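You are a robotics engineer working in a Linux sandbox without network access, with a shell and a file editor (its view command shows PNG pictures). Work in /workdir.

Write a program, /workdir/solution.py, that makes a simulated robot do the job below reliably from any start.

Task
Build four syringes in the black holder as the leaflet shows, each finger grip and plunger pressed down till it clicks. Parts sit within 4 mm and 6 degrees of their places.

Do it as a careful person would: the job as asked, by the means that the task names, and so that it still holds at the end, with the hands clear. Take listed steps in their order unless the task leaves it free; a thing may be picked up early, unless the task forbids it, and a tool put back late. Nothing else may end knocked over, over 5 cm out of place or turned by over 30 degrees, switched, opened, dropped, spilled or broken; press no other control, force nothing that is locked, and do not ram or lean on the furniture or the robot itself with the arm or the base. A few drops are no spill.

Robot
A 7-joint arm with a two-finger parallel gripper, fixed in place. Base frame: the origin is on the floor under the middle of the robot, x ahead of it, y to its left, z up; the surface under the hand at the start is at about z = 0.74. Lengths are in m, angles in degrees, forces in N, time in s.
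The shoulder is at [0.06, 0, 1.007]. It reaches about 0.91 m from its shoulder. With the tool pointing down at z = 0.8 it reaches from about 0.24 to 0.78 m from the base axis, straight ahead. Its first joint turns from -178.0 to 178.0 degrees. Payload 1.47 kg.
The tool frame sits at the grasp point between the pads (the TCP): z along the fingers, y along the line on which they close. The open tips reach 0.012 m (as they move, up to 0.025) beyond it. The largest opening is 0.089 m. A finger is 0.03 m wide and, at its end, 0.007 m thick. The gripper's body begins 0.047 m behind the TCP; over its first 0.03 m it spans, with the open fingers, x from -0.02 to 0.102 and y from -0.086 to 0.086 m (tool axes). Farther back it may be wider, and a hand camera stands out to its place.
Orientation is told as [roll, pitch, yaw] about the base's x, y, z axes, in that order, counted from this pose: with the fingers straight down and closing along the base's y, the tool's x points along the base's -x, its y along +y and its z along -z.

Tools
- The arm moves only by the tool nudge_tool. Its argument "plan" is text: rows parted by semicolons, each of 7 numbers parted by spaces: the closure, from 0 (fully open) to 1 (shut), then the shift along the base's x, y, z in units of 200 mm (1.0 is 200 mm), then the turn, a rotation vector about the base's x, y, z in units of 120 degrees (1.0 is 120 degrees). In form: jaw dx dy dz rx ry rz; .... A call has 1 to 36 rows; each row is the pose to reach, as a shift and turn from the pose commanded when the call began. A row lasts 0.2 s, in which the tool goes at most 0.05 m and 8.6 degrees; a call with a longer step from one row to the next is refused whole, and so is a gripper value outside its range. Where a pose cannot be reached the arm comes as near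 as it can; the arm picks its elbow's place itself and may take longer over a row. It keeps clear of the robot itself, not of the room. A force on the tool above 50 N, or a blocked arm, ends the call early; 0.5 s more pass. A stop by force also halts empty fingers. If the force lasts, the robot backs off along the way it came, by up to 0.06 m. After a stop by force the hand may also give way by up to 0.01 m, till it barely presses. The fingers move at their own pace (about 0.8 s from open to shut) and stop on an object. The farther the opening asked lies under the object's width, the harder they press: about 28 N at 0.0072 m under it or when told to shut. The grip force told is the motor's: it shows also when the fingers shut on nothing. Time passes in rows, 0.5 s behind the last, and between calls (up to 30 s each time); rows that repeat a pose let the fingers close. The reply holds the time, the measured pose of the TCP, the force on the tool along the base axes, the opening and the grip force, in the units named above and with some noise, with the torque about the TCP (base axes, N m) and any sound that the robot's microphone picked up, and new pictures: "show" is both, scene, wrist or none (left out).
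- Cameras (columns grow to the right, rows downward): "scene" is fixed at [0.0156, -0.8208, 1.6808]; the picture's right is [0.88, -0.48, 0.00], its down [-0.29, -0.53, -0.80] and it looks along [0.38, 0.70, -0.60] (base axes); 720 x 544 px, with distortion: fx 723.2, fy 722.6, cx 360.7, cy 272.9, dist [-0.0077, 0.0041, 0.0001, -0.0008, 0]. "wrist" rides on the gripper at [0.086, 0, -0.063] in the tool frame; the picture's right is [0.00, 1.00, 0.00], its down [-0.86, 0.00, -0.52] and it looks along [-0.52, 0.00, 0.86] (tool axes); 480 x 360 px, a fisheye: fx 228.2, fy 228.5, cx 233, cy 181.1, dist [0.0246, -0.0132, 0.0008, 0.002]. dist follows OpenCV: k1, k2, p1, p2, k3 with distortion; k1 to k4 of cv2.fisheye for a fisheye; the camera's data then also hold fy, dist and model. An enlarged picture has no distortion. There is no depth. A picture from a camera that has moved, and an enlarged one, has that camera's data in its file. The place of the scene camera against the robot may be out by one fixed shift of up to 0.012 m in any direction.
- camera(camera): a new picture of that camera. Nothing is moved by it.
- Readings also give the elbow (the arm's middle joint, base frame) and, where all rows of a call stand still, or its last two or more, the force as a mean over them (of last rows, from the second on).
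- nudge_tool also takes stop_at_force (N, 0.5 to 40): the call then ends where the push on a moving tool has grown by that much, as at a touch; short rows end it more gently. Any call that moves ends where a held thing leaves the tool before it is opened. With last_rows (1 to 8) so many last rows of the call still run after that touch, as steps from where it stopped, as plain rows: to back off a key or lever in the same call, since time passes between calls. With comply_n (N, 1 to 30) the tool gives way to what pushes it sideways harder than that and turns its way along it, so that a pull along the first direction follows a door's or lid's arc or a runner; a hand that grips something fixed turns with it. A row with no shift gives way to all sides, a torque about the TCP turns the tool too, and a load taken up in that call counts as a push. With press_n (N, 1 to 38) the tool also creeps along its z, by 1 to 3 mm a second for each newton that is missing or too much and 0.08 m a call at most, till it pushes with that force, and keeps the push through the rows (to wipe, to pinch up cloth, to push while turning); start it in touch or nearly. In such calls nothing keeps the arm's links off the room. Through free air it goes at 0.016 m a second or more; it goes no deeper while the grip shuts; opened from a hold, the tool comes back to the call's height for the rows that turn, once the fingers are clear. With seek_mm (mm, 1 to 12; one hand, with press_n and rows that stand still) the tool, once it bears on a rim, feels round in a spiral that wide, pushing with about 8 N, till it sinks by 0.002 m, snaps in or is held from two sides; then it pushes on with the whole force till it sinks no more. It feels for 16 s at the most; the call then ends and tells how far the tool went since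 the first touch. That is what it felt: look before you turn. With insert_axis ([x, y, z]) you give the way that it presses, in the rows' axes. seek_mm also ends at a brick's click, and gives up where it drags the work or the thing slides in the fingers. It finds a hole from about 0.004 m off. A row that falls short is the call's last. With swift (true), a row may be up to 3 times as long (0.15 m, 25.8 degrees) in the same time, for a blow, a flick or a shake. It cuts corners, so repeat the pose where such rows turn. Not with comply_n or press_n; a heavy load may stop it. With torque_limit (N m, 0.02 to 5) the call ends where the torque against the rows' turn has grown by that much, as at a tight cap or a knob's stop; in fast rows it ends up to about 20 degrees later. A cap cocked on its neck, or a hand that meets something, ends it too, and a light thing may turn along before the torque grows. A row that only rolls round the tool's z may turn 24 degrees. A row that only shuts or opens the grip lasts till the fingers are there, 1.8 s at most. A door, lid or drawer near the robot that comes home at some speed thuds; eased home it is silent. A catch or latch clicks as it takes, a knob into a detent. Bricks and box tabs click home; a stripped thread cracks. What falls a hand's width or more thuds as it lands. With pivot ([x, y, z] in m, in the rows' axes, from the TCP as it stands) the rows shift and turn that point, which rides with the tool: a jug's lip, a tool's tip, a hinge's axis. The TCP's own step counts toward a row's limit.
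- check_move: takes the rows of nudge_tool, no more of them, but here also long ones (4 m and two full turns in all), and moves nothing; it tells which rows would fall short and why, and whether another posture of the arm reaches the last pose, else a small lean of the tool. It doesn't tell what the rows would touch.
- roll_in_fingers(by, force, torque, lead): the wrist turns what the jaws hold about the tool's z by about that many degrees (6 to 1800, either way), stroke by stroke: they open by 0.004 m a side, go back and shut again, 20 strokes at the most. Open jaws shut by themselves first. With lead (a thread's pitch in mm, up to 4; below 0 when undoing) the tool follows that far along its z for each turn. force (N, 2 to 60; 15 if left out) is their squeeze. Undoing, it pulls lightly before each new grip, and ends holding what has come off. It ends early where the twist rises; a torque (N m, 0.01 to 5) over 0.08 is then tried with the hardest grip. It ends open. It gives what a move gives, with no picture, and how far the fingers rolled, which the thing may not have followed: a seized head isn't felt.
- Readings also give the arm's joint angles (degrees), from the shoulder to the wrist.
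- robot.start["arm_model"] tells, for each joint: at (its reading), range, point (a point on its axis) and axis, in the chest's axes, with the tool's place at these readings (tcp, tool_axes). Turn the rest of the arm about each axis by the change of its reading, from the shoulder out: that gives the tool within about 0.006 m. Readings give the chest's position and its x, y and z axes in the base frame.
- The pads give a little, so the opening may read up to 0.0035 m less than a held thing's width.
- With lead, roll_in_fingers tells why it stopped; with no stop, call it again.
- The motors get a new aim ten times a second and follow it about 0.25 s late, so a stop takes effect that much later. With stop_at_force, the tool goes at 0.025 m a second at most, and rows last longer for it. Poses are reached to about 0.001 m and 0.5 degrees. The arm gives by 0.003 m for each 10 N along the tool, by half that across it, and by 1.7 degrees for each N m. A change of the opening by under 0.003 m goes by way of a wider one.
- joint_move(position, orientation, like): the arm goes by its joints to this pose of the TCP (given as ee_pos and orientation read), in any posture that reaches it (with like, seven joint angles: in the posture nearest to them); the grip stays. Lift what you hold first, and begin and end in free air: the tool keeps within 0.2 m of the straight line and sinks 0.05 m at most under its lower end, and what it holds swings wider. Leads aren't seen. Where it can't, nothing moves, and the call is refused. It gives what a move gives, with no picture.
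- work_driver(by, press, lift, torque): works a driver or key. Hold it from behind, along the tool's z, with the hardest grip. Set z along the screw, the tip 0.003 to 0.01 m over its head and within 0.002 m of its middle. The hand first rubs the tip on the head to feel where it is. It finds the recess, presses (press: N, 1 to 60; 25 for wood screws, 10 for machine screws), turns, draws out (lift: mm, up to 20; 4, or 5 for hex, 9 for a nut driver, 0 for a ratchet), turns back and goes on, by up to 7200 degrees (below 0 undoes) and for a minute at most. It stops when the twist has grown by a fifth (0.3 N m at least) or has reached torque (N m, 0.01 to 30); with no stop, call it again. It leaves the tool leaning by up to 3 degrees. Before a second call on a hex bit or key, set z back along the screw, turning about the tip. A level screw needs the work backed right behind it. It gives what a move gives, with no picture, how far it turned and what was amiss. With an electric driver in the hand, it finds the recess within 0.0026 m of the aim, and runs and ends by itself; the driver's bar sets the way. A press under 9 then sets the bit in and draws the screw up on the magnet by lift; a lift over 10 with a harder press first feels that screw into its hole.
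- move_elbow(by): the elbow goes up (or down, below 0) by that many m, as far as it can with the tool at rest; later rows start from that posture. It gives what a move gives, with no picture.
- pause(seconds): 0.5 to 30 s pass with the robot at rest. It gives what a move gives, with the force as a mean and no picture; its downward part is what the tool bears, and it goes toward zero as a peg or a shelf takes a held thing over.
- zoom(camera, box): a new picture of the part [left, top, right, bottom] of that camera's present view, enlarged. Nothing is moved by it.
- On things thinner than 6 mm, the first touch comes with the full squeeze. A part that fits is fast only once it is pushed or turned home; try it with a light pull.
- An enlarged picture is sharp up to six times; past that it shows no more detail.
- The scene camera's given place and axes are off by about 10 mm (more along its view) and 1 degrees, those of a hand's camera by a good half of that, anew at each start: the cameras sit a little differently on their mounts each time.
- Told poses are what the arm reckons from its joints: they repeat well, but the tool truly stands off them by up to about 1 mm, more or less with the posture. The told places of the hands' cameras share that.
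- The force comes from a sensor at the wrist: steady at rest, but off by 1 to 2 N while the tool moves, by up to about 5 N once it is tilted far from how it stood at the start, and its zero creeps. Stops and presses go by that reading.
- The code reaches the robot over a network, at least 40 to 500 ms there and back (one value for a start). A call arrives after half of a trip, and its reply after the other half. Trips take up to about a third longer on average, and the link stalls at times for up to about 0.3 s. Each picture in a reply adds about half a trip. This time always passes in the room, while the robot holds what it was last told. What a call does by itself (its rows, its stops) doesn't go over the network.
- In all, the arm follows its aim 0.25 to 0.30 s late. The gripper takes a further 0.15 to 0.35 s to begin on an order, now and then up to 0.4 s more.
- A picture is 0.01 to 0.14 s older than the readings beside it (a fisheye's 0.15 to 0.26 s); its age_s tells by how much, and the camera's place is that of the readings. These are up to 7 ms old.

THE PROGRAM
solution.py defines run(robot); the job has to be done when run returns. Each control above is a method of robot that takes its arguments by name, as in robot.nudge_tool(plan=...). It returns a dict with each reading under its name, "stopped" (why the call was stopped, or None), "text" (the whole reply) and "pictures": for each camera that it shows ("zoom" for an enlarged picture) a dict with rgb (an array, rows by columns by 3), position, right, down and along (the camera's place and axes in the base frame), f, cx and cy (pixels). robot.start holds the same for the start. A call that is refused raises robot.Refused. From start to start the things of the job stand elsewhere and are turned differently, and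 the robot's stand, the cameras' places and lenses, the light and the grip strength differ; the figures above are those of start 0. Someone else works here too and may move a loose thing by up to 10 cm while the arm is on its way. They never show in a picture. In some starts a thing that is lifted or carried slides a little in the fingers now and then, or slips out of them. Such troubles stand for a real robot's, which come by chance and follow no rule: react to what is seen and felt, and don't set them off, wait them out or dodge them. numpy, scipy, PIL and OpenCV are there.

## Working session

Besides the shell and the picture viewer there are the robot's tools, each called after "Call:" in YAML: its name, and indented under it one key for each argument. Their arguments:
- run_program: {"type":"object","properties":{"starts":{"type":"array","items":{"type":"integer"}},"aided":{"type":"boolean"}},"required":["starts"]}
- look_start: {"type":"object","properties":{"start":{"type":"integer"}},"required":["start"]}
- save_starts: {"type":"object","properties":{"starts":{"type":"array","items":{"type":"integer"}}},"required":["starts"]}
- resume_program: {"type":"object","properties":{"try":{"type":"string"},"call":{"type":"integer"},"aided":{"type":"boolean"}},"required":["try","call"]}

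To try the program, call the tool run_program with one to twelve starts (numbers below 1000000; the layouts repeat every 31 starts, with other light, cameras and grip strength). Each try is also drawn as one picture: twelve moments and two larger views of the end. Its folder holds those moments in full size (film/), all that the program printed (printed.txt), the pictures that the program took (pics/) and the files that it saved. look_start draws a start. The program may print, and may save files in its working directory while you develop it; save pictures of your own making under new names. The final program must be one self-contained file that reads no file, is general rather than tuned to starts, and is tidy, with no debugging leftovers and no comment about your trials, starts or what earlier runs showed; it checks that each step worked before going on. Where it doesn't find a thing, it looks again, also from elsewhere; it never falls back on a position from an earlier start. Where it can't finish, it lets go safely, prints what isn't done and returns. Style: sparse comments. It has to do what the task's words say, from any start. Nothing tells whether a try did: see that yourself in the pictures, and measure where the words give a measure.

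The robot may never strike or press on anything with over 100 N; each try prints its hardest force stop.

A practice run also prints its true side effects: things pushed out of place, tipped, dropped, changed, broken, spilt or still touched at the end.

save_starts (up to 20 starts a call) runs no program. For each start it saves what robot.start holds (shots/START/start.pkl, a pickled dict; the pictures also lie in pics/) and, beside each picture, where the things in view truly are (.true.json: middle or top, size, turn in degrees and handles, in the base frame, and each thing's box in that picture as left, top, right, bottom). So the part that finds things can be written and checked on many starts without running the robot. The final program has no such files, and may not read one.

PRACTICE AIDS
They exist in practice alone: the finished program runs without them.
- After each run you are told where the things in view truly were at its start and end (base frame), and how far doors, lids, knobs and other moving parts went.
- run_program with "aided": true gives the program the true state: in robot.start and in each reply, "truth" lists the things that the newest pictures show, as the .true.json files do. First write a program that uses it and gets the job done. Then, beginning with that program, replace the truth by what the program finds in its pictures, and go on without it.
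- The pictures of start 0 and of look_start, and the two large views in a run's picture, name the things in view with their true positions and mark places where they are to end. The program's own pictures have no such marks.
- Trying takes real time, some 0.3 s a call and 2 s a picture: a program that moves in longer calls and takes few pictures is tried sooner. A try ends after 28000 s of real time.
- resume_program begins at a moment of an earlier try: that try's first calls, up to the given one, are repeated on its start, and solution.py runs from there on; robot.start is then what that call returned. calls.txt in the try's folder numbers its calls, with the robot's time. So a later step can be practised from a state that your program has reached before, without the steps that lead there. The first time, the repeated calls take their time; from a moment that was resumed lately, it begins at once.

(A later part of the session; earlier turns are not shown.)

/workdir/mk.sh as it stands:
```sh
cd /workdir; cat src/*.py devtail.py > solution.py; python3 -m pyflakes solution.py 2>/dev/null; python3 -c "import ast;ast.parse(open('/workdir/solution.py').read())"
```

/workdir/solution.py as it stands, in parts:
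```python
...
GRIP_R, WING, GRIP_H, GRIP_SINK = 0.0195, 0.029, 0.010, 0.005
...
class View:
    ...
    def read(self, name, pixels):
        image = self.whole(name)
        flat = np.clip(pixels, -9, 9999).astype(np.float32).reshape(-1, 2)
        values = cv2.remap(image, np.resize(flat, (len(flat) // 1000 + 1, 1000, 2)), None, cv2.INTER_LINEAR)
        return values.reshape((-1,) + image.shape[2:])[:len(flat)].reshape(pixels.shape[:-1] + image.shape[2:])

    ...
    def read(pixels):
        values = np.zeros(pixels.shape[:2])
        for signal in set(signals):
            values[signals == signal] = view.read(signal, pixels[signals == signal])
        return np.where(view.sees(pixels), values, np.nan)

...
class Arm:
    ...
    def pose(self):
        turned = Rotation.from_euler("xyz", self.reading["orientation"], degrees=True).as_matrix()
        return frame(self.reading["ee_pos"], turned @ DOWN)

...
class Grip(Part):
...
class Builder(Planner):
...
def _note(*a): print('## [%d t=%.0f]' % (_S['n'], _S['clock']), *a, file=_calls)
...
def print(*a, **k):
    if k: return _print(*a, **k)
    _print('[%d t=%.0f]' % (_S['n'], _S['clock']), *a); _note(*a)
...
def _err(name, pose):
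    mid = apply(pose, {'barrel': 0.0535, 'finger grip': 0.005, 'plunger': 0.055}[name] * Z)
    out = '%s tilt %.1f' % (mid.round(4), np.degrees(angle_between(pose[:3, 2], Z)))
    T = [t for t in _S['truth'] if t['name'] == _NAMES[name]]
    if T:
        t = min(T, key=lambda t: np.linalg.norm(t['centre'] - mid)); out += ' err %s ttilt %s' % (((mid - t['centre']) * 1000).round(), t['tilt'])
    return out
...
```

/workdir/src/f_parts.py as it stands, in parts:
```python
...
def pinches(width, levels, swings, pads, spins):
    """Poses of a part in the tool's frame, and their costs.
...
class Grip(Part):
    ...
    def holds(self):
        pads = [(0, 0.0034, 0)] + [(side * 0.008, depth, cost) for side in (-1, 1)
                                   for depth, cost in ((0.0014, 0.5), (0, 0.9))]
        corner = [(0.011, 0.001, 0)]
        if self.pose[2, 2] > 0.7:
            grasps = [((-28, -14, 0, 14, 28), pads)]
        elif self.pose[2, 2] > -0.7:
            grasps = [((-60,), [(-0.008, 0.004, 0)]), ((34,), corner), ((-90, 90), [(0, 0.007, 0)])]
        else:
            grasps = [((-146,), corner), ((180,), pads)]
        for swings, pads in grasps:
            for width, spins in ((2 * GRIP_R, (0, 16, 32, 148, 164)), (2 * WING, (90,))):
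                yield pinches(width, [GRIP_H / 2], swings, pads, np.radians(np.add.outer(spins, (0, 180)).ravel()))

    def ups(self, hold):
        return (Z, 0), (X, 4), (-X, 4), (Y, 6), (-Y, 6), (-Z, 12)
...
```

```bash
cd /workdir; cat src/i_job.py; cat devtail.py; cat devinject.py; cat dev37.py
```

```text
# ---------------------------------------------------------------- building

class Builder(Planner):
    def __init__(self, robot):
        super().__init__(robot)
        self.held = self.hold = None
        self.looked_over = False

    def gather(self, kind):
        """Makes sure of as many loose parts of a kind as are still needed."""
        for surveys in range(3):
            while True:
                parts = self.loose_of(kind)
                if sum(part.sure for part in parts) >= self.missing(kind):
                    self.loose = [part for part in self.loose if part.sure or part not in parts]
                    self.lost = [part for part in self.lost if not isinstance(part, kind)]
                    return
                doubtful = [part for part in parts if not part.sure]
                if self.lost:
                    self.look_around(self.lost.pop())
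                elif doubtful:
                    self.inspect(max(doubtful, key=lambda part: len(part.failed)))
                else:
                    break
            if parts and surveys:
                return
            self.survey([kind])
        raise Trouble(f"no {kind.name} is to be found")

    def carry(self, part, hold):
        self.held, self.hold = part, hold
        self.arm.load = np.zeros((0, 3)) if part is None else apply(hold.pose, part.hull)

    def holding(self):
        return self.held is not None and self.arm.width > 0.5 * self.hold.width

    def let_go(self, gape):
        self.arm.set_opening(gape)
        self.carry(None, None)
        self.arm.follow([backed(self.arm.aim, HOVER)], step=0.012)
        self.arm.rest()

    def look_again(self, part):
        before = part.points
        if not part.fit([self.arm.close_up(before, 0.012)], self.arm.table) or np.abs(part.points - before).max() > 0.006:
            part.sure = False
            raise Trouble(f"a {part.name} is not where it was")

    def grasp(self, part, hold):
        arm, grasp = self.arm, np.linalg.inv(hold.pose)
        part.failed.append(part.pose @ grasp)
        self.mind()
        arm.set_opening(hold.gape)
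        arm.travel(backed(part.pose @ grasp, HOVER))
        self.look_again(part)
        try:
            arm.go([backed(part.pose @ grasp, HOVER - 0.01), part.pose @ grasp], step=0.005, stop_at_force=4)
            arm.rest()
            self.look_again(part)
            arm.go([part.pose @ grasp], step=0.002, stop_at_force=4)
            arm.set_opening(0)
            if not hold.width - 0.005 < arm.width < hold.width + 0.003:
                raise Trouble(f"the fingers missed a {part.name}")
        except Trouble:
            part.sure = False
            self.let_go(hold.gape)
            raise
        self.carry(part, hold)
        part.failed.clear()

    def pick(self, part, hold):
        self.grasp(part, hold)
        self.loose.remove(part)
        self.mind()
        self.arm.go([shifted(self.arm.aim, 0.005 * Z)], step=0.003, stop_at_force=8)

    def tool_for(self, pose, shift):
        return shifted(pose, shift) @ np.linalg.inv(self.hold.pose)

    def height_over(self, goal):
        return (self.arm.pose @ self.hold.pose - goal)[2, 3]

    def measure(self, also=()):
        """Measures how the part sits in the fingers; gives the picture."""
        arm, part = self.arm, self.held
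        part.pose = arm.pose @ self.hold.pose
        view = arm.close_up(np.vstack([part.points, *also]), 0.012)
        if isinstance(part, Plunger):
            view.mask = "filled"
        pinch = arm.pose @ frame(0.014 * Z)
        swings = np.radians([(0, swing, 0) for swing in (-24, -16, -8, 8, 16, 24)] + [(-9, 0, 0), (9, 0, 0)])
        if not part.fit([view], None, pinch @ frame(axes=turn(swings)) @ np.linalg.inv(pinch) @ part.pose):
            raise Trouble(f"the {part.name} is hard to make out in the fingers")
        self.carry(part, self.hold._replace(pose=np.linalg.inv(arm.pose) @ part.pose))
        return view

    def mouth(self, socket, view):
        """How far the opening that takes the next part lies off its socket's axis."""
        for part in self.built[socket][-1:]:
            part.sure = part.fit_seated(view, self.arm.table, self.seat_of(type(part), socket))
            if not part.sure:
                raise Trouble(f"a {part.name} is not to be seen in its place")
            top = apply(part.pose, part.hull[:, 2].max() * Z)
            return (top - apply(self.holder, socket * Y)) * (1, 1, 0)
        return 0 * Z

    def press_to(self, tools, force, step=0.0015):
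        """Goes slowly through poses or to a touch; tells whether it touched."""
        stopped = self.arm.follow(tools, step=step, stop_at_force=force)
        if stopped and "force" not in stopped:
            raise Trouble(stopped)
        return bool(stopped)

    def push_home(self, goal, off):
        """Lowers the held part till it is home or stuck; tells whether it is caught in its seat."""
        part, clicks = self.held, self.arm.clicks
        if isinstance(part, Rod):
            ways = [off + (part.entry - 0.012) * Z, 0.004 * Z]
            ways = [self.tool_for(goal, way) for way in ways if way[2] < self.height_over(goal)]
            if ways and self.press_to(ways, 5, 0.004) and self.height_over(goal) > part.entry - part.play:
                return False
            off = 0 * Z
        for force in np.maximum((4, 7, 11), 2.5 + 1.5 * len(part.failed)).tolist():
            touched = self.press_to([self.tool_for(goal, off - 0.007 * Z)], force)
            if self.arm.clicks > clicks or (isinstance(part, Barrel) and touched and self.height_over(goal) < 0.003):
                return True
            if self.height_over(goal) > part.entry - part.play:
                return False
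        return True

    def leave(self, socket, clicks):
        """Lets go of the part in a socket and looks how it sits."""
        part = self.held
        part.pose = self.arm.pose @ self.hold.pose
        if part not in self.built[socket]:
            self.built[socket].append(part)
        self.built[socket][-1].sure = False
        self.let_go(self.hold.width + 0.01)
        part.clicked |= self.arm.clicks > clicks
        self.confirm(socket)

    def seat(self, socket, goal):
        arm, part = self.arm, self.held
        part.failed.append(goal)
        self.mind()
        arm.travel(self.perch(part, self.hold, goal))
        off = self.mouth(socket, self.measure([apply(goal, circle(0.025, part.entry + z, 8)) for z in (0, -0.02)]))
        clicks = arm.clicks
        try:
            arm.go([self.tool_for(goal, off + (part.entry + z) * Z) for z in (0.012, 0.004)], step=0.012)
            if not self.push_home(goal, off):
                self.press_to([shifted(arm.aim, (part.entry + 0.008 - self.height_over(goal)) * Z)], 10, 0.004)
                if arm.clicks == clicks:
                    raise Trouble(f"a {part.name} did not go in")
                self.press_to([self.tool_for(goal, -0.002 * Z)], 3)
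        except Trouble:
            arm.rest()
            if self.holding() and arm.clicks == clicks and self.height_over(goal) > part.entry - part.play:
                raise
        part.failed.clear()
        self.leave(socket, clicks)

    def astray(self, socket):
        """How far a socket's finger grip is off its place, and by how much it is turned."""
        pose, seat = self.built[socket][1].pose, self.seat_of(Grip, socket)
        return np.linalg.norm((pose - seat)[:2, 3]), abs(wrap(2 * (heading(pose[:3, 0]) - heading(seat[:3, 0])))) / 2

    def amiss(self, socket, slack=0.6):
        """The parts in a socket that have not clicked or sit askew."""
        stack = self.built[socket]
        askew = len(stack) > 1 and np.any(np.array(self.astray(socket)) > slack * np.array([0.004, np.radians(5.5)]))
        return [part for part in stack[:0:-1] if not part.clicked or (askew and part is stack[1])]

    def correct(self, socket, part):
        """Takes hold of a part in its socket, sets it straight and presses it home."""
        arm, kind = self.arm, type(part)
        part.corrections += 1
        hold = next(self.picks(part, self.built[socket]), None)
        if hold is None:
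            raise Trouble(f"a {part.name} in the holder cannot be reached")
        self.built[socket][-1].sure = False
        self.grasp(part, hold)
        clicks = arm.clicks
        try:
            goal = max((self.seat_of(kind, socket, spin) for spin in kind.spins), key=lambda s: s[:3, 0] @ part.pose[:3, 0])
            self.press_to([self.tool_for(goal, max(0.0005, self.height_over(goal)) * Z)], 8)
            if not part.clicked:
                self.push_home(goal, 0 * Z)
        finally:
            self.leave(socket, clicks)

    def set_aside(self):
        """Puts the held part down on a clear stretch of the table, if it can, where it is easy to take."""
        arm, part, places = self.arm, self.held, []
        for pose in itertools.islice(self.free_places(part, self.hold), 25):
            places.append(pose)
            if not self.open_sockets(type(part)) or self.handy(type(part)(pose)):
                places = [pose]
                break
        if not places:
            raise Trouble(f"there is no room to put a {part.name} down")
        self.mind()
        arm.travel(self.tool_for(places[0], 0.03 * Z))
        with contextlib.suppress(Trouble):
            self.measure()
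        self.press_to([self.tool_for(places[0], 0.006 * Z)], 4, 0.005)
        self.press_to([self.tool_for(places[0], -0.004 * Z)], 3)
        self.loose.append(type(part)(arm.pose @ self.hold.pose))
        self.loose[-1].failed.append(arm.pose)
        self.let_go(self.hold.width + 0.02)

    def put_down_here(self):
        self.press_to([shifted(self.arm.aim, (self.arm.table - self.arm.aim[2, 3]) * Z)], 3, 0.005)
        self.let_go(self.hold.width + 0.02)

    def clear_holder(self):
        """Moves away a grip that barrels in the holder would hem in; tells whether it did."""
        for grip in self.loose_of(Grip):
            if len(grip.failed) < 2 and self.cramped(grip) and next(self.picks(grip), None):
                if grip.sure:
                    self.pick(grip, next(self.picks(grip)))
                else:
                    self.inspect(grip)
                return True
        return False

    def take(self, kind):
        self.gather(kind)
        if kind is Barrel and self.clear_holder():
            return
        parts = sorted(self.loose_of(kind), key=lambda part: (len(part.failed), -round(part.pose[2, 2])))
        for plan in (self.plan_pick, lambda part: next(self.picks(part), None)):
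            for part in parts:
                hold = plan(part)
                if hold is not None:
                    return self.pick(part, hold)
        for part in parts:
            part.sure = False
        raise Trouble(f"no {kind.name} can be reached")

    def next_step(self):
        """The thing to do next, or None when all is done."""
        if self.holder is None:
            return self.calibrate
        if not self.surveys:
            return partial(self.survey, KINDS)
        kind = next((kind for kind in KINDS if self.missing(kind)), None)
        if self.held is not None:
            wanted = type(self.held) is kind and len(self.held.failed) < 5 and self.held.seatable(self.hold)
            plan = wanted and self.plan_seat(self.held, self.hold)
            return partial(self.seat, *plan) if plan else self.set_aside
        for socket, stack in self.built.items():
            if stack and not stack[-1].sure:
                return partial(self.check, socket)
            for part in self.amiss(socket):
                if part.corrections < 3:
                    return partial(self.correct, socket, part)
        if kind is not None:
            return partial(self.take, kind)
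        return None if self.looked_over else self.look_over

    def look_over(self):
        self.looked_over = True
        for stack in self.built.values():
            stack[-1].sure = False

    def recover(self):
        self.arm.rest()
        if self.held is not None and not self.holding():
            self.held.pose = self.arm.pose @ self.hold.pose
            self.lost.append(self.held)
            self.carry(None, None)

    def attempt(self, step):
        """Does a step; tells whether it went well."""
        try:
            step()
        except (Trouble, self.arm.robot.Refused) as trouble:
            print(f"Setback: {trouble}.")
            self.recover()
            return False
        return True

    def build(self):
        setbacks = 0
        for _ in range(MAX_STEPS):
            step = self.next_step()
            if step is None or setbacks > MAX_SETBACKS:
                break
            setbacks += not self.attempt(step)
        for step in (self.set_aside, self.set_aside, self.put_down_here):
            if self.held is not None:
                self.attempt(step)
        self.mind()
        self.attempt(self.arm.unwind)

    def report(self):
        faults = [f"{self.missing(kind)} x {kind.name} not fitted" for kind in KINDS if self.missing(kind)]
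        faults += [f"a {part.name} is not properly seated" for socket in SOCKETS for part in self.amiss(socket, 1)]
        print("Not done: " + "; ".join(faults) + "." if faults else "All four syringes are built.")


def run(robot):
    builder = Builder(robot)
    builder.build()
    builder.report()


# ---- dev logging
import pickle as _pickle, time as _time, resource as _resource, traceback as _tb
_S = dict(n=0, v=0, truth=[], clock=0, q=[])
_calls = open('calls.log', 'w', buffering=1); _views = open('views.pkl', 'wb')
def _note(*a): print('## [%d t=%.0f]' % (_S['n'], _S['clock']), *a, file=_calls)
_print = print
def print(*a, **k):
    if k: return _print(*a, **k)
    _print('[%d t=%.0f]' % (_S['n'], _S['clock']), *a); _note(*a)
class _Rec:
    def __init__(s, robot): s._r = robot; s.start = robot.start; s.Refused = robot.Refused
    def __getattr__(s, name):
        def call(**kw):
            _S['n'] += 1
            try: r = getattr(s._r, name)(**kw)
            except s.Refused as e:
                print('REFUSED', name, e); raise
            if 'truth' in r: _S['truth'] = r['truth']
            _S['clock'] = r.get('clock', _S['clock'])
            print(_S['n'], name, kw['plan'].count(';') + 1 if 'plan' in kw else '', {k: v for k, v in kw.items() if k != 'plan'},
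                  *[r.get(k) for k in ('clock', 'ee_pos', 'orientation', 'wrist_force', 'width', 'joint angles', 'heard', 'stopped')], file=_calls)
            st = r.get('stopped') or ''
            if (st and 'as much as was asked' not in st) or r.get('heard') not in (None, 'snap'): print(name, st[:120], '| heard', r.get('heard'))
            return r
        return call
_view = Arm.view
def _v(self, picture):
    view = _view(self, picture); view.index = -1
    if picture.get('rgb') is not self.lens['rgb'] or picture is self.lens:
        view.index = _S['v']; _S['v'] += 1
        _pickle.dump(dict(call=_S['n'], picture=picture, tool=view.tool, width=view.width, mount=self.mount.copy(), truth=_S['truth']), _views); _views.flush()
    return view
Arm.view = _v
_NAMES = {'barrel': 'glass barrel', 'finger grip': 'finger grip', 'plunger': 'plunger'}
def _err(name, pose):
    mid = apply(pose, {'barrel': 0.0535, 'finger grip': 0.005, 'plunger': 0.055}[name] * Z)
    out = '%s tilt %.1f' % (mid.round(4), np.degrees(angle_between(pose[:3, 2], Z)))
    T = [t for t in _S['truth'] if t['name'] == _NAMES[name]]
    if T:
        t = min(T, key=lambda t: np.linalg.norm(t['centre'] - mid)); out += ' err %s ttilt %s' % (((mid - t['centre']) * 1000).round(), t['tilt'])
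    return out
def _wrap(owner, name, text, out=_note):
    f = owner[name] if isinstance(owner, dict) else getattr(owner, name)
    static = not isinstance(owner, dict) and isinstance(owner.__dict__.get(name), staticmethod)
    def g(*a, **k):
        r = f(*a, **k); t = text(r, *a, **k)
        if t: out(t)
        return r
    if isinstance(owner, dict): owner[name] = g
    else: setattr(owner, name, staticmethod(g) if static else g)
for _k in KINDS: _wrap(_k, 'refined', lambda r, *a: _S['q'].append(r[1]))
def _fit(r, self, views, table=None, guesses=()):
    _pickle.dump(dict(fit=self.name, views=[getattr(v, 'index', -1) for v in views], pose=self.pose, ok=r, table=table), _views)
    q, _S['q'] = _S['q'], []
    return '  fit %s v%s %s q=%.2f/%.2f %s' % (self.name, [getattr(v, 'index', -1) for v in views], 'ok' if r else 'NO', q[0], max(q), _err(self.name, self.pose))
for _k in KINDS: _wrap(_k, 'fit', _fit)
_wrap(globals(), 'seated_barrel', lambda r, view, p: '  seated v%s q=%.2f %s' % (view.index, r[1], _err('barrel', r[0])))
def _hold(h): return 'swing %.1f roll %.1f at %s w %.0f/%.0f' % (np.degrees(np.arctan2(-h.pose[0, 2], -h.pose[2, 2])), np.degrees(h.pose[1, 2]), (h.pose[:3, 3] * 1000).round(1), h.width * 1000, h.gape * 1000)
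_wrap(Builder, 'calibrate', lambda r, s: (_pickle.dump(dict(holder=s.holder, mount=s.arm.mount.copy()), _views), 'holder %s %.1f mount %s' % (s.holder[:3, 3].round(4), np.degrees(heading(s.holder[:3, 0])), (s.arm.mount * 1000).round(1)))[1])
_wrap(Builder, 'note_parts', lambda r, s, kind, *a: 'noted %s: %s' % (kind.name, ' '.join(str(p.middle.round(3)) + '*' * p.sure for p in s.loose_of(kind))))
_wrap(Builder, 'grasp', lambda r, s, p, h: 'PICKED %s %s width %.4f q %s' % (p.name, _hold(h), s.arm.width, np.degrees(s.arm.joints).round()))
_wrap(Builder, 'measure', lambda r, s, *a: '  in hand %s' % _hold(s.hold))
_wrap(Builder, 'mouth', lambda r, s, *a: '  mouth %s' % (r * 1000).round(1))
_wrap(Builder, 'push_home', lambda r, s, g, o: '  pushed %s height %.1f clicks %d' % (r, 1000 * s.height_over(g), s.arm.clicks))
_wrap(Builder, 'confirm', lambda r, s, y: 'CONFIRM %s %.3f sure %s clicked %s %s' % (s.built[y][-1].name, y, s.built[y][-1].sure, s.built[y][-1].clicked,
      'astray %.1f mm %.1f deg' % (s.astray(y)[0] * 1000, np.degrees(s.astray(y)[1])) if len(s.built[y]) > 1 else ''))
_wrap(Builder, 'set_aside', lambda r, s: 'ASIDE ' + s.loose[-1].name, print)
_wrap(Builder, 'correct', lambda r, s, y, p: 'CORRECTED %s astray %.1f mm %.1f deg' % (p.name, s.astray(y)[0] * 1000, np.degrees(s.astray(y)[1])), print)
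_wrap(Builder, 'look_around', lambda r, s, p: 'looked around for ' + p.name, print)
_wrap(Builder, 'survey', lambda r, s, k: 'surveyed again' if s.surveys > 1 else '', print)
_wrap(Mover, 'unwind', lambda r, s: 'unwound %s' % np.degrees(s.joints).round())
_run = run
def run(robot):
    rec = _Rec(robot); t = _time.time()
    try: _run(rec)
    except Exception: print('CRASH', _tb.format_exc()[-1500:])
    print('real', round(_time.time() - t), 'cpu', round(_time.process_time()), 'pics', _S['v'], 'MB', _resource.getrusage(0).ru_maxrss // 1000)


# ---- dev fault injection
import zlib as _zlib
_done = set()
_pick, _push, _init, _orient = Builder.pick, Builder.push_home, Builder.__init__, Grip.orient
def _init2(s, robot):
    _init(s, robot); _S['rng'] = np.random.default_rng(_zlib.crc32(np.asarray(robot.start['pictures']['wrist']['rgb']).tobytes()))
def _pick2(s, part, hold):
    _pick(s, part, hold)
    if 'drop' + part.name not in _done and part.name in _DROP and _S['rng'].uniform() < 0.6:
        _done.add('drop' + part.name); rng = _S['rng']; arm = s.arm
        up = rng.uniform(0.05, 0.15)
        arm.go([shifted(arm.aim, up * Z)], step=0.02)
        arm.go([arm.drawn_in(arm.aim, 0.09 if isinstance(part, Plunger) else 0.01)], step=0.02)
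        if isinstance(part, Plunger): arm.follow([arm.aim @ frame(axes=turn(rng.uniform(-0.35, 0.35) * Y))])
        print('INJECT drop', part.name, round(up, 3))
        arm.set_opening(hold.width + 0.012); arm.set_opening(0)
        raise Trouble('injected')
def _orient2(s, views):
    _orient(s, views)
    _note('  orient %.2f' % s.pose[2, 2])
    if s.pose[2, 2] < 0: print('seen flipped', _err(s.name, s.pose))
    if _FLIP and 'flip' not in _done and s.pose[2, 2] > 0.9 and _S['rng'].uniform() < 0.5:
        _done.add('flip'); print('INJECT taken as flipped'); s.pose = s.pose @ frame(GRIP_H * Z, turn(np.pi * X))
def _push2(s, goal, off):
    part = s.held
    if not isinstance(part, Barrel) and not part.corrections and _SEAT:
        n = sum(k.startswith('seat' + part.name) for k in _done); _done.add('seat%s%d' % (part.name, n))
        if isinstance(part, Grip) and n == 0:
            print('INJECT yaw'); goal = goal @ frame(axes=turn(np.radians(4.8) * Z)); s.arm.go([s.tool_for(goal, off + 0.009 * Z)])
        if isinstance(part, Grip) and n == 1:
            print('INJECT grip left loose'); s.press_to([s.tool_for(goal, off + 0.0055 * Z)], 2); return True
        if isinstance(part, Plunger) and n == 0:
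            print('INJECT plunger left high'); s.press_to([s.tool_for(goal, off + (part.entry - 0.012) * Z), s.tool_for(goal, 0.04 * Z)], 5, 0.004); return True
    return _push(s, goal, off)
Builder.pick, Builder.push_home, Builder.__init__, Grip.orient = _pick2, _push2, _init2, _orient2
from dev20 import *
def d(h): return 'w%.0f sw%.0f sp%.0f'%(h.width*1000,np.degrees(np.arctan2(-h.pose[0,2],-h.pose[2,2])),np.degrees(np.arcsin(min(1,abs(h.pose[1,0])))))
for n in (5,8,0,4):
    b=setup(n); 
    for y in SOCKETS:
        p=Barrel(b.seat_of(Barrel,y)); p.sure=True; b.built[y].append(p)
    b.loose=[p for p in b.loose if not isinstance(p,Barrel)]
    for g in b.loose_of(Grip):
        t0=time.time(); keep=g.pose; g.pose=g.pose@Grip.over; o=str(n)
        for k in range(5):
            if b.plan_pick(g) is not None: o+=' SEAT'; break
            h=next(b.picks(g),None)
            if h is None: o+=' no hold'; break
            b.loose.remove(g); pl=[]
            for j,p in enumerate(itertools.islice(b.free_places(g,h),25)):
                pl.append(p)
                if b.handy(Grip(p)): pl=[p]; break
            b.loose.append(g)
            if not pl: o+=' '+d(h)+' no place'; break
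            p=pl[0]; T=p@np.linalg.inv(h.pose); low=apply(p,g.hull)[:,2].min()-.74
            o+=' | %s j%d up%s ln%.0f lift%.0f q7 %.0f'%(d(h),j,p[2,:3].round().astype(int),np.degrees(angle_between(T[:3,2],-Z)),1000*low,np.degrees(b.arm.kinematics.solve(T)[6]))
            g.pose=shifted(p,-low*Z)
        print(o,'%.1fs'%(time.time()-t0),flush=True); g.pose=keep
```

```bash
cd /workdir; sed -n 175,345p src/b_view.py; python3 dev37.py
```

```text
        if value > least and all(np.linalg.norm(apply(pose, pivot) - apply(p, pivot)) > apart for p, _ in kept):
            kept.append((pose, value))
    return kept


def search(score, seeds, spread, pivot, apart, starts, least, **effort):
    """Climbs from the best seeds; gives (pose, score) of the distinct finds, best first."""
    if not len(seeds):
        return []
    values = np.concatenate([score(seeds[i:i + 1000]) for i in range(0, len(seeds), 1000)])
    places, finds = apply(seeds, pivot), []
    while len(finds) < starts and np.isfinite(values.max()):
        i = values.argmax()
        finds.append(climb(score, seeds[i], spread, pivot, **effort))
        values[np.linalg.norm(places - places[i], axis=1) < apart / 2] = -np.inf
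    return distinct(finds, pivot, apart, least)


def sifted(finds, score, views, signal, hull, least=0.15):
    """The finds that still score when the better ones are taken out of the pictures."""
    kept = []
    while finds and finds[0][1] > least:
        kept.append(finds[0])
        for view in views:
            view.erase(signal, apply(kept[-1][0], hull))
        finds = sorted(((pose, score(pose[None])[0]) for pose, _ in finds[1:]), key=lambda find: -find[1])
    for view in views:
        view.maps.clear()
    return kept


def contrast(views, signal, inner, outer):
    """Scores poses by how much more of a signal their inner probes show than their outer ones."""
    probes = np.vstack([inner, outer])

    def score(poses):
        points = apply(poses, probes)
        total = weight = 0
        for view in views:
            pixels = view.project(points)
            values, seen = view.read(signal, pixels), view.sees(pixels)
            seen = seen[:, :len(inner)] & seen[:, len(inner):]
            total = total + (seen * np.clip(values[:, :len(inner)] - values[:, len(inner):], -0.6, 0.6)).sum(1)
            weight = weight + seen.sum(1)
        return total / (weight + 0.3 * len(inner))
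    return score


def spots(views, signal, least, z, count):
    """Random places on a level where the views show a signal."""
    places = [np.zeros((0, 3))]
    for view in views:
        rows, columns = np.nonzero((view.whole(signal) > least) & (view.whole("open") > 0))
        places.append(view.on_level(np.column_stack([columns, rows]).astype(float), z))
    places = np.vstack(places)
    places = places[(np.hypot(places[:, 0], places[:, 1]) < 1.25) & (places[:, 0] > 0.1)]
    return places[RNG.integers(len(places), size=count)] if len(places) else places


def flat_seeds(places, anchors):
    """Level poses, turned at random, with one of their anchors on each place."""
    axes = turn(RNG.uniform(-np.pi, np.pi, (len(places), 1)) * Z)
    anchors = np.asarray(anchors, float)[RNG.integers(len(anchors), size=len(places))]
    return frame(places - (axes @ anchors[..., None])[..., 0], axes)


# ---------------------------------------------------------------- fitting outlines

def rounded_box(low, high, radius):
    ways = unit([w for w in itertools.product((-1, 0, 1), repeat=3) if any(w)])
    corners = box_points(np.array(low) + radius, np.array(high) - radius, 1)
    return (corners[:, None] + radius * ways).reshape(-1, 3)


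def cylinder(radius, low, high):
    return np.vstack([circle(radius, low), circle(radius, high)])


HOLDER_SHAPE = [(cylinder(SOCKET_R, PLATE, SOCKET_TOP) + y * Y, "dark") for y in SOCKETS]
GRIP_SHAPE = [(cylinder(GRIP_R, 0, GRIP_H), "orange")] + [
    (rounded_box((0.0185, -0.0078, 0), (WING, 0.0078, GRIP_H), 0.0015) * (side, 1, 1), "orange") for side in (1, -1)]
PLUNGER_SHAPE, PLUNGER_HEAD = (
    [(cylinder(DISC_R - 0.0004, PLUNGER_LEN - 0.003, PLUNGER_LEN), "blue"),
     (np.vstack([box_points((-x, -y, foot), (x, y, PLUNGER_LEN - 0.003), 1)
                 for x, y in ((0.0068, 0.001), (0.001, 0.0068))]), "blue")] for foot in (0.014, 0.087))
PLUNGER_SHAPE.append((cylinder(0.00925, 0.001, 0.012), "dark"))
GRIP_HULL = np.vstack([cylinder(GRIP_R, 0, GRIP_H)[::3], box_points((-WING, -0.008, 0), (WING, 0.008, GRIP_H), 1)])
PLUNGER_HULL = revolved([(0, 0.007), (0.004, 0.009), (0.05, 0.008), (0.107, DISC_R), (PLUNGER_LEN, DISC_R)])


def outline(view, shape, pose):
    """Points of a shape on its outline in a view, their normals in the picture and their signals."""
    pixels = [view.project(apply(pose, points)).astype(np.float32) for points, _ in shape]
    hulls = [cv2.convexHull(p, returnPoints=False)[:, 0] for p in pixels]
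    parts = []
    for k, ((points, signal), hull) in enumerate(zip(shape, hulls)):
        loop = np.append(hull, hull[0])
        along = np.append(0, np.cumsum(np.linalg.norm(np.diff(pixels[k][loop], axis=0), axis=1)))
        at = np.interp(np.linspace(0, along[-1], int(np.clip(along[-1] / 5, 12, 120)), endpoint=False),
                       along, np.arange(len(loop)))
        first, share = at.astype(int), (at % 1)[:, None]
        own = points[loop[first]] * (1 - share) + points[loop[first + 1]] * share
        normal = unit(pixels[k][loop[first + 1]] - pixels[k][loop[first]]) @ [[0, -1], [1, 0]]
        middle = view.project(apply(pose, own))
        free = view.sees(middle - 3 * normal)
        for other in set(range(len(shape))) - {k}:
            free &= np.array([cv2.pointPolygonTest(pixels[other][hulls[other]], tuple(p), True) < -3 for p in middle])
        parts.append((own[free], normal[free], np.full(free.sum(), signal)))
    return [np.concatenate(column) for column in zip(*parts)]


def trace(view, shape, pose, reach):
    """Finds the picture's edges within `reach` metres of a shape's outline.

    Gives the outline's own points, their normals, the edge pixels and which were found.
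    """
    own, normal, signals = outline(view, shape, pose)
    if not len(own):
        return own, normal, normal, np.zeros(0, bool)
    middle = view.project(apply(pose, own))
    scale = view.focal[0] / np.linalg.norm(apply(pose, own.mean(0)) - view.eye)

    def read(pixels):
        values = np.zeros(pixels.shape[:2])
        for signal in set(signals):
            values[signals == signal] = view.read(signal, pixels[signals == signal])
        return np.where(view.sees(pixels), values, np.nan)

    if reach > 0.004:
        ticks = np.arange(-reach, reach, 0.001) * scale
        shifts = np.stack(np.meshgrid(ticks, ticks), -1).reshape(-1, 2)
        inner, outer = (read((middle + side * 0.0015 * scale * normal)[:, None] + shifts) for side in (-1, 1))
        middle, reach = middle + shifts[np.nansum(np.clip(inner - outer, -0.4, 0.4), 0).argmax()], 0.003
    steps = np.arange(-max(3, round(reach * scale)), max(3, round(reach * scale)) + 0.1, 0.5)
    values = read(middle[:, None] + steps[:, None] * normal[:, None])
    fall = np.nan_to_num(values[:, :-4] - values[:, 4:])
    best = (fall * (1 - 0.3 * np.abs(steps[2:-2]) / steps[-1]))[:, 1:-1].argmax(1) + 1
    a, b, c = (fall[np.arange(len(best)), best + d] for d in (-1, 0, 1))
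    offset = steps[best + 2] + 0.25 * np.clip((c - a) / np.maximum(2 * b - a - c, 1e-6), -1, 1)
    return own, normal, middle + offset[:, None] * normal, b > 0.07


def fit_outline(views, shape, pose, spread, reaches=(0.008, 0.003, 0.003, 0.0015, 0.001, 0.001), mount_spread=None):
    """Fits a pose, and if asked the camera's mount, to the edges in the views.

    `spread` is how far each may be from the guess. Gives the pose and the share of its outline that fits.
    """
    pivot, mount = np.vstack([points for points, _ in shape]).mean(0), views[0].mount
    spread = np.concatenate([spread, [] if mount_spread is None else mount_spread])
    x = np.concatenate([np.zeros(6), mount])[:len(spread)]

    def misfits(x, traces):
        mount[:len(x) - 6] = x[6:]
        moved, parts = twisted(pose, x, pivot), []
        for view, (own, normal, edge, _) in zip(views, traces):
            points = apply(moved, own)
            size = np.linalg.norm(points - view.eye, axis=1) / view.focal[0]
            parts.append(((view.project(points) - edge) * normal).sum(1) * size)
        return np.concatenate(parts)

    for reach in reaches:
        traces = [trace(view, shape, twisted(pose, x, pivot), reach) for view in views]
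        found = np.concatenate([t[3] for t in traces])
        for _ in range(3):
            errors = misfits(x, traces)
            slopes = np.column_stack([(misfits(x + 1e-5 * e, traces) - errors) / 1e-5 for e in np.eye(len(x))])
            weights = found / (1 + (4 * errors / reach) ** 2) ** 2 / 0.001 ** 2
            x = x - np.linalg.solve(slopes.T * weights @ slopes + np.diag(spread ** -2),
                                    slopes.T * weights @ errors + x / spread ** 2)
    good = found & (np.abs(misfits(x, traces)) < 0.0007)
    return twisted(pose, x, pivot), good.sum() / max(len(good), 40)
5 | w39 sw-146 sp32 j0 up[-1  0  0] ln62 lift12 q7 -120 | w39 sw-60 sp0 j0 up[0 0 1] ln60 lift9 q7 -149 SEAT 1.7s
5 | w39 sw-146 sp0 j0 up[-1  0  0] ln56 lift-0 q7 152 | w39 sw-60 sp0 j0 up[0 0 1] ln60 lift9 q7 149 SEAT 2.1s
5 | w58 sw-146 sp90 j0 up[ 0 -1  0] ln56 lift8 q7 148 | w58 sw-60 sp90 j0 up[0 0 1] ln60 lift9 q7 152 SEAT 1.7s
5 | w39 sw-146 sp32 j0 up[1 0 0] ln62 lift12 q7 121 | w39 sw-60 sp0 j0 up[0 0 1] ln60 lift9 q7 -149 SEAT 2.4s
8 | w39 sw-146 sp32 j0 up[-1  0  0] ln62 lift12 q7 -128 | w39 sw-60 sp0 j0 up[0 0 1] ln60 lift9 q7 149 SEAT 1.9s
8 | w39 sw-146 sp16 j0 up[-1  0  0] ln57 lift6 q7 -130 | w39 sw-60 sp0 j0 up[0 0 1] ln60 lift9 q7 -150 SEAT 2.6s
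8 | w39 sw-146 sp32 j0 up[-1  0  0] ln62 lift12 q7 -114 | w39 sw-60 sp0 j0 up[0 0 1] ln60 lift9 q7 -149 SEAT 2.2s
8 | w39 sw-146 sp32 j0 up[-1  0  0] ln62 lift12 q7 129 | w39 sw-60 sp0 j0 up[0 0 1] ln60 lift9 q7 151 SEAT 2.0s
0 | w39 sw-146 sp32 j0 up[-1  0  0] ln62 lift12 q7 128 | w39 sw-60 sp0 j0 up[0 0 1] ln60 lift9 q7 -152 SEAT 1.8s
0 | w39 sw-146 sp0 j0 up[1 0 0] ln56 lift-0 q7 -151 | w39 sw-60 sp0 j0 up[0 0 1] ln60 lift9 q7 -151 SEAT 1.8s
0 | w39 sw-146 sp0 j0 up[-1  0  0] ln56 lift-0 q7 -148 | w39 sw-60 sp0 j0 up[0 0 1] ln60 lift9 q7 144 SEAT 1.9s
0 | w58 sw-146 sp90 j1 up[0 1 0] ln56 lift8 q7 -146 | w58 sw-60 sp90 j0 up[0 0 1] ln60 lift9 q7 -150 SEAT 1.5s
4 | w39 sw-146 sp16 j0 up[-1  0  0] ln57 lift6 q7 140 | w39 sw-60 sp0 j0 up[0 0 1] ln60 lift9 q7 -148 SEAT 2.4s
4 | w39 sw-146 sp16 j0 up[-1  0  0] ln57 lift6 q7 132 | w39 sw-60 sp0 j0 up[0 0 1] ln60 lift9 q7 -152 SEAT 2.0s
4 | w39 sw-146 sp0 j0 up[1 0 0] ln56 lift-0 q7 -151 | w39 sw-60 sp0 j0 up[0 0 1] ln60 lift9 q7 -148 SEAT 2.2s
4 | w39 sw-146 sp32 j0 up[-1  0  0] ln62 lift12 q7 112 | w39 sw-60 sp0 j0 up[0 0 1] ln60 lift9 q7 150 SEAT 2.2s
```

```bash
cd /workdir; python3 - <<'E'
p='src/f_parts.py'; s=open(p).read()
old="""            for width, spins in ((2 * GRIP_R, (0, 16, 32, 148, 164)), (2 * WING, (90,))):
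                yield pinches(width, [GRIP_H / 2], swings, pads, np.radians(np.add.outer(spins, (0, 180)).ravel()))
"""
new="""            for width, spins in ((2 * GRIP_R, (0, 16, 32, 148, 164)), (2 * WING, (90,))):
                _, poses, costs = pinches(width, [GRIP_H / 2], swings, pads, np.radians([*spins, *np.add(spins, 180)]))
                yield width, poses, costs + 10 * (self.pose[2, 2] < -0.7) * np.abs(poses[:, 1, 0] * poses[:, 1, 1])
"""
assert old in s; open(p,'w').write(s.replace(old,new))
E
sh mk.sh; python3 dev37.py; cat devinject.py >> solution.py; echo "_DROP, _SEAT, _FLIP = (), False, True" >> solution.py; python3 -c "import ast;ast.parse(open('/workdir/solution.py').read())"
```

```text
5 | w39 sw-146 sp0 j0 up[-1  0  0] ln56 lift-0 q7 152 | w39 sw-60 sp0 j0 up[0 0 1] ln60 lift9 q7 -150 SEAT 1.7s
5 | w39 sw-146 sp0 j0 up[1 0 0] ln56 lift-0 q7 146 | w39 sw-60 sp0 j0 up[0 0 1] ln60 lift9 q7 -149 SEAT 2.2s
5 | w58 sw-146 sp90 j0 up[ 0 -1  0] ln56 lift8 q7 148 | w58 sw-60 sp90 j0 up[0 0 1] ln60 lift9 q7 152 SEAT 1.7s
5 | w39 sw-146 sp0 j0 up[1 0 0] ln56 lift-0 q7 -152 | w39 sw-60 sp0 j0 up[0 0 1] ln60 lift9 q7 -149 SEAT 2.3s
8 | w39 sw-146 sp0 j0 up[-1  0  0] ln56 lift-0 q7 149 | w39 sw-60 sp0 j1 up[0 0 1] ln60 lift9 q7 149 SEAT 2.4s
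8 | w39 sw-146 sp0 j0 up[-1  0  0] ln56 lift-0 q7 153 | w39 sw-60 sp0 j0 up[0 0 1] ln60 lift9 q7 -153 SEAT 2.5s
8 | w39 sw-146 sp0 j0 up[-1  0  0] ln56 lift-0 q7 -152 | w39 sw-60 sp0 j0 up[0 0 1] ln60 lift9 q7 -152 SEAT 2.7s
8 | w39 sw-146 sp16 j0 up[-1  0  0] ln57 lift6 q7 146 | w39 sw-60 sp0 j0 up[0 0 1] ln60 lift9 q7 -154 SEAT 1.9s
0 | w39 sw-146 sp32 j0 up[-1  0  0] ln62 lift12 q7 112 | w39 sw-60 sp0 j0 up[0 0 1] ln60 lift9 q7 -151 SEAT 1.8s
0 | w39 sw-146 sp0 j0 up[1 0 0] ln56 lift-0 q7 146 | w39 sw-60 sp0 j0 up[0 0 1] ln60 lift9 q7 152 SEAT 1.9s
0 | w39 sw-146 sp0 j0 up[1 0 0] ln56 lift-0 q7 -153 | w39 sw-60 sp0 j0 up[0 0 1] ln60 lift9 q7 148 SEAT 2.1s
0 | w58 sw-146 sp90 j1 up[0 1 0] ln56 lift8 q7 -146 | w58 sw-60 sp90 j0 up[0 0 1] ln60 lift9 q7 -150 SEAT 1.8s
4 | w39 sw-146 sp0 j0 up[1 0 0] ln56 lift-0 q7 -146 | w39 sw-60 sp0 j0 up[0 0 1] ln60 lift9 q7 -149 SEAT 2.5s
4 | w39 sw-146 sp0 j0 up[-1  0  0] ln56 lift-0 q7 150 | w39 sw-60 sp0 j0 up[0 0 1] ln60 lift9 q7 148 SEAT 2.0s
4 | w39 sw-146 sp0 j0 up[1 0 0] ln56 lift-0 q7 -148 | w39 sw-60 sp0 j0 up[0 0 1] ln60 lift9 q7 -150 SEAT 2.1s
4 | w39 sw-146 sp16 j0 up[-1  0  0] ln57 lift6 q7 130 | w39 sw-60 sp0 j0 up[0 0 1] ln60 lift9 q7 147 SEAT 2.1s
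```

```bash
cd /workdir; cat > devturn.py <<'E'


# ---- dev: turns a grip over for real by misreading its side twice
_orient = Grip.orient
_L = dict(n=0)
def _orient3(s, views):
    _orient(s, views)
    _note('  orient %.2f' % s.pose[2, 2], _err(s.name, s.pose))
    if s.pose[2, 2] < 0.7: print('seen %.2f' % s.pose[2, 2], _err(s.name, s.pose))
    if (_L['n'] == 0 and s.pose[2, 2] > 0.9 and _L.get('go')) or (_L['n'] == 1 and abs(s.pose[2, 2]) < 0.5):
        _L['n'] += 1; print('INJECT misread', _L['n']); s.pose = s.pose @ Grip.over
Grip.orient = _orient3
_take = Builder.take
def _take3(s, kind):
    if kind is Grip: _L['go'] = True
    return _take(s, kind)
Builder.take = _take3
E
sh mk.sh; cat devturn.py >> solution.py; python3 -c "import ast;ast.parse(open('/workdir/solution.py').read())"
```

```text
(no output)
```

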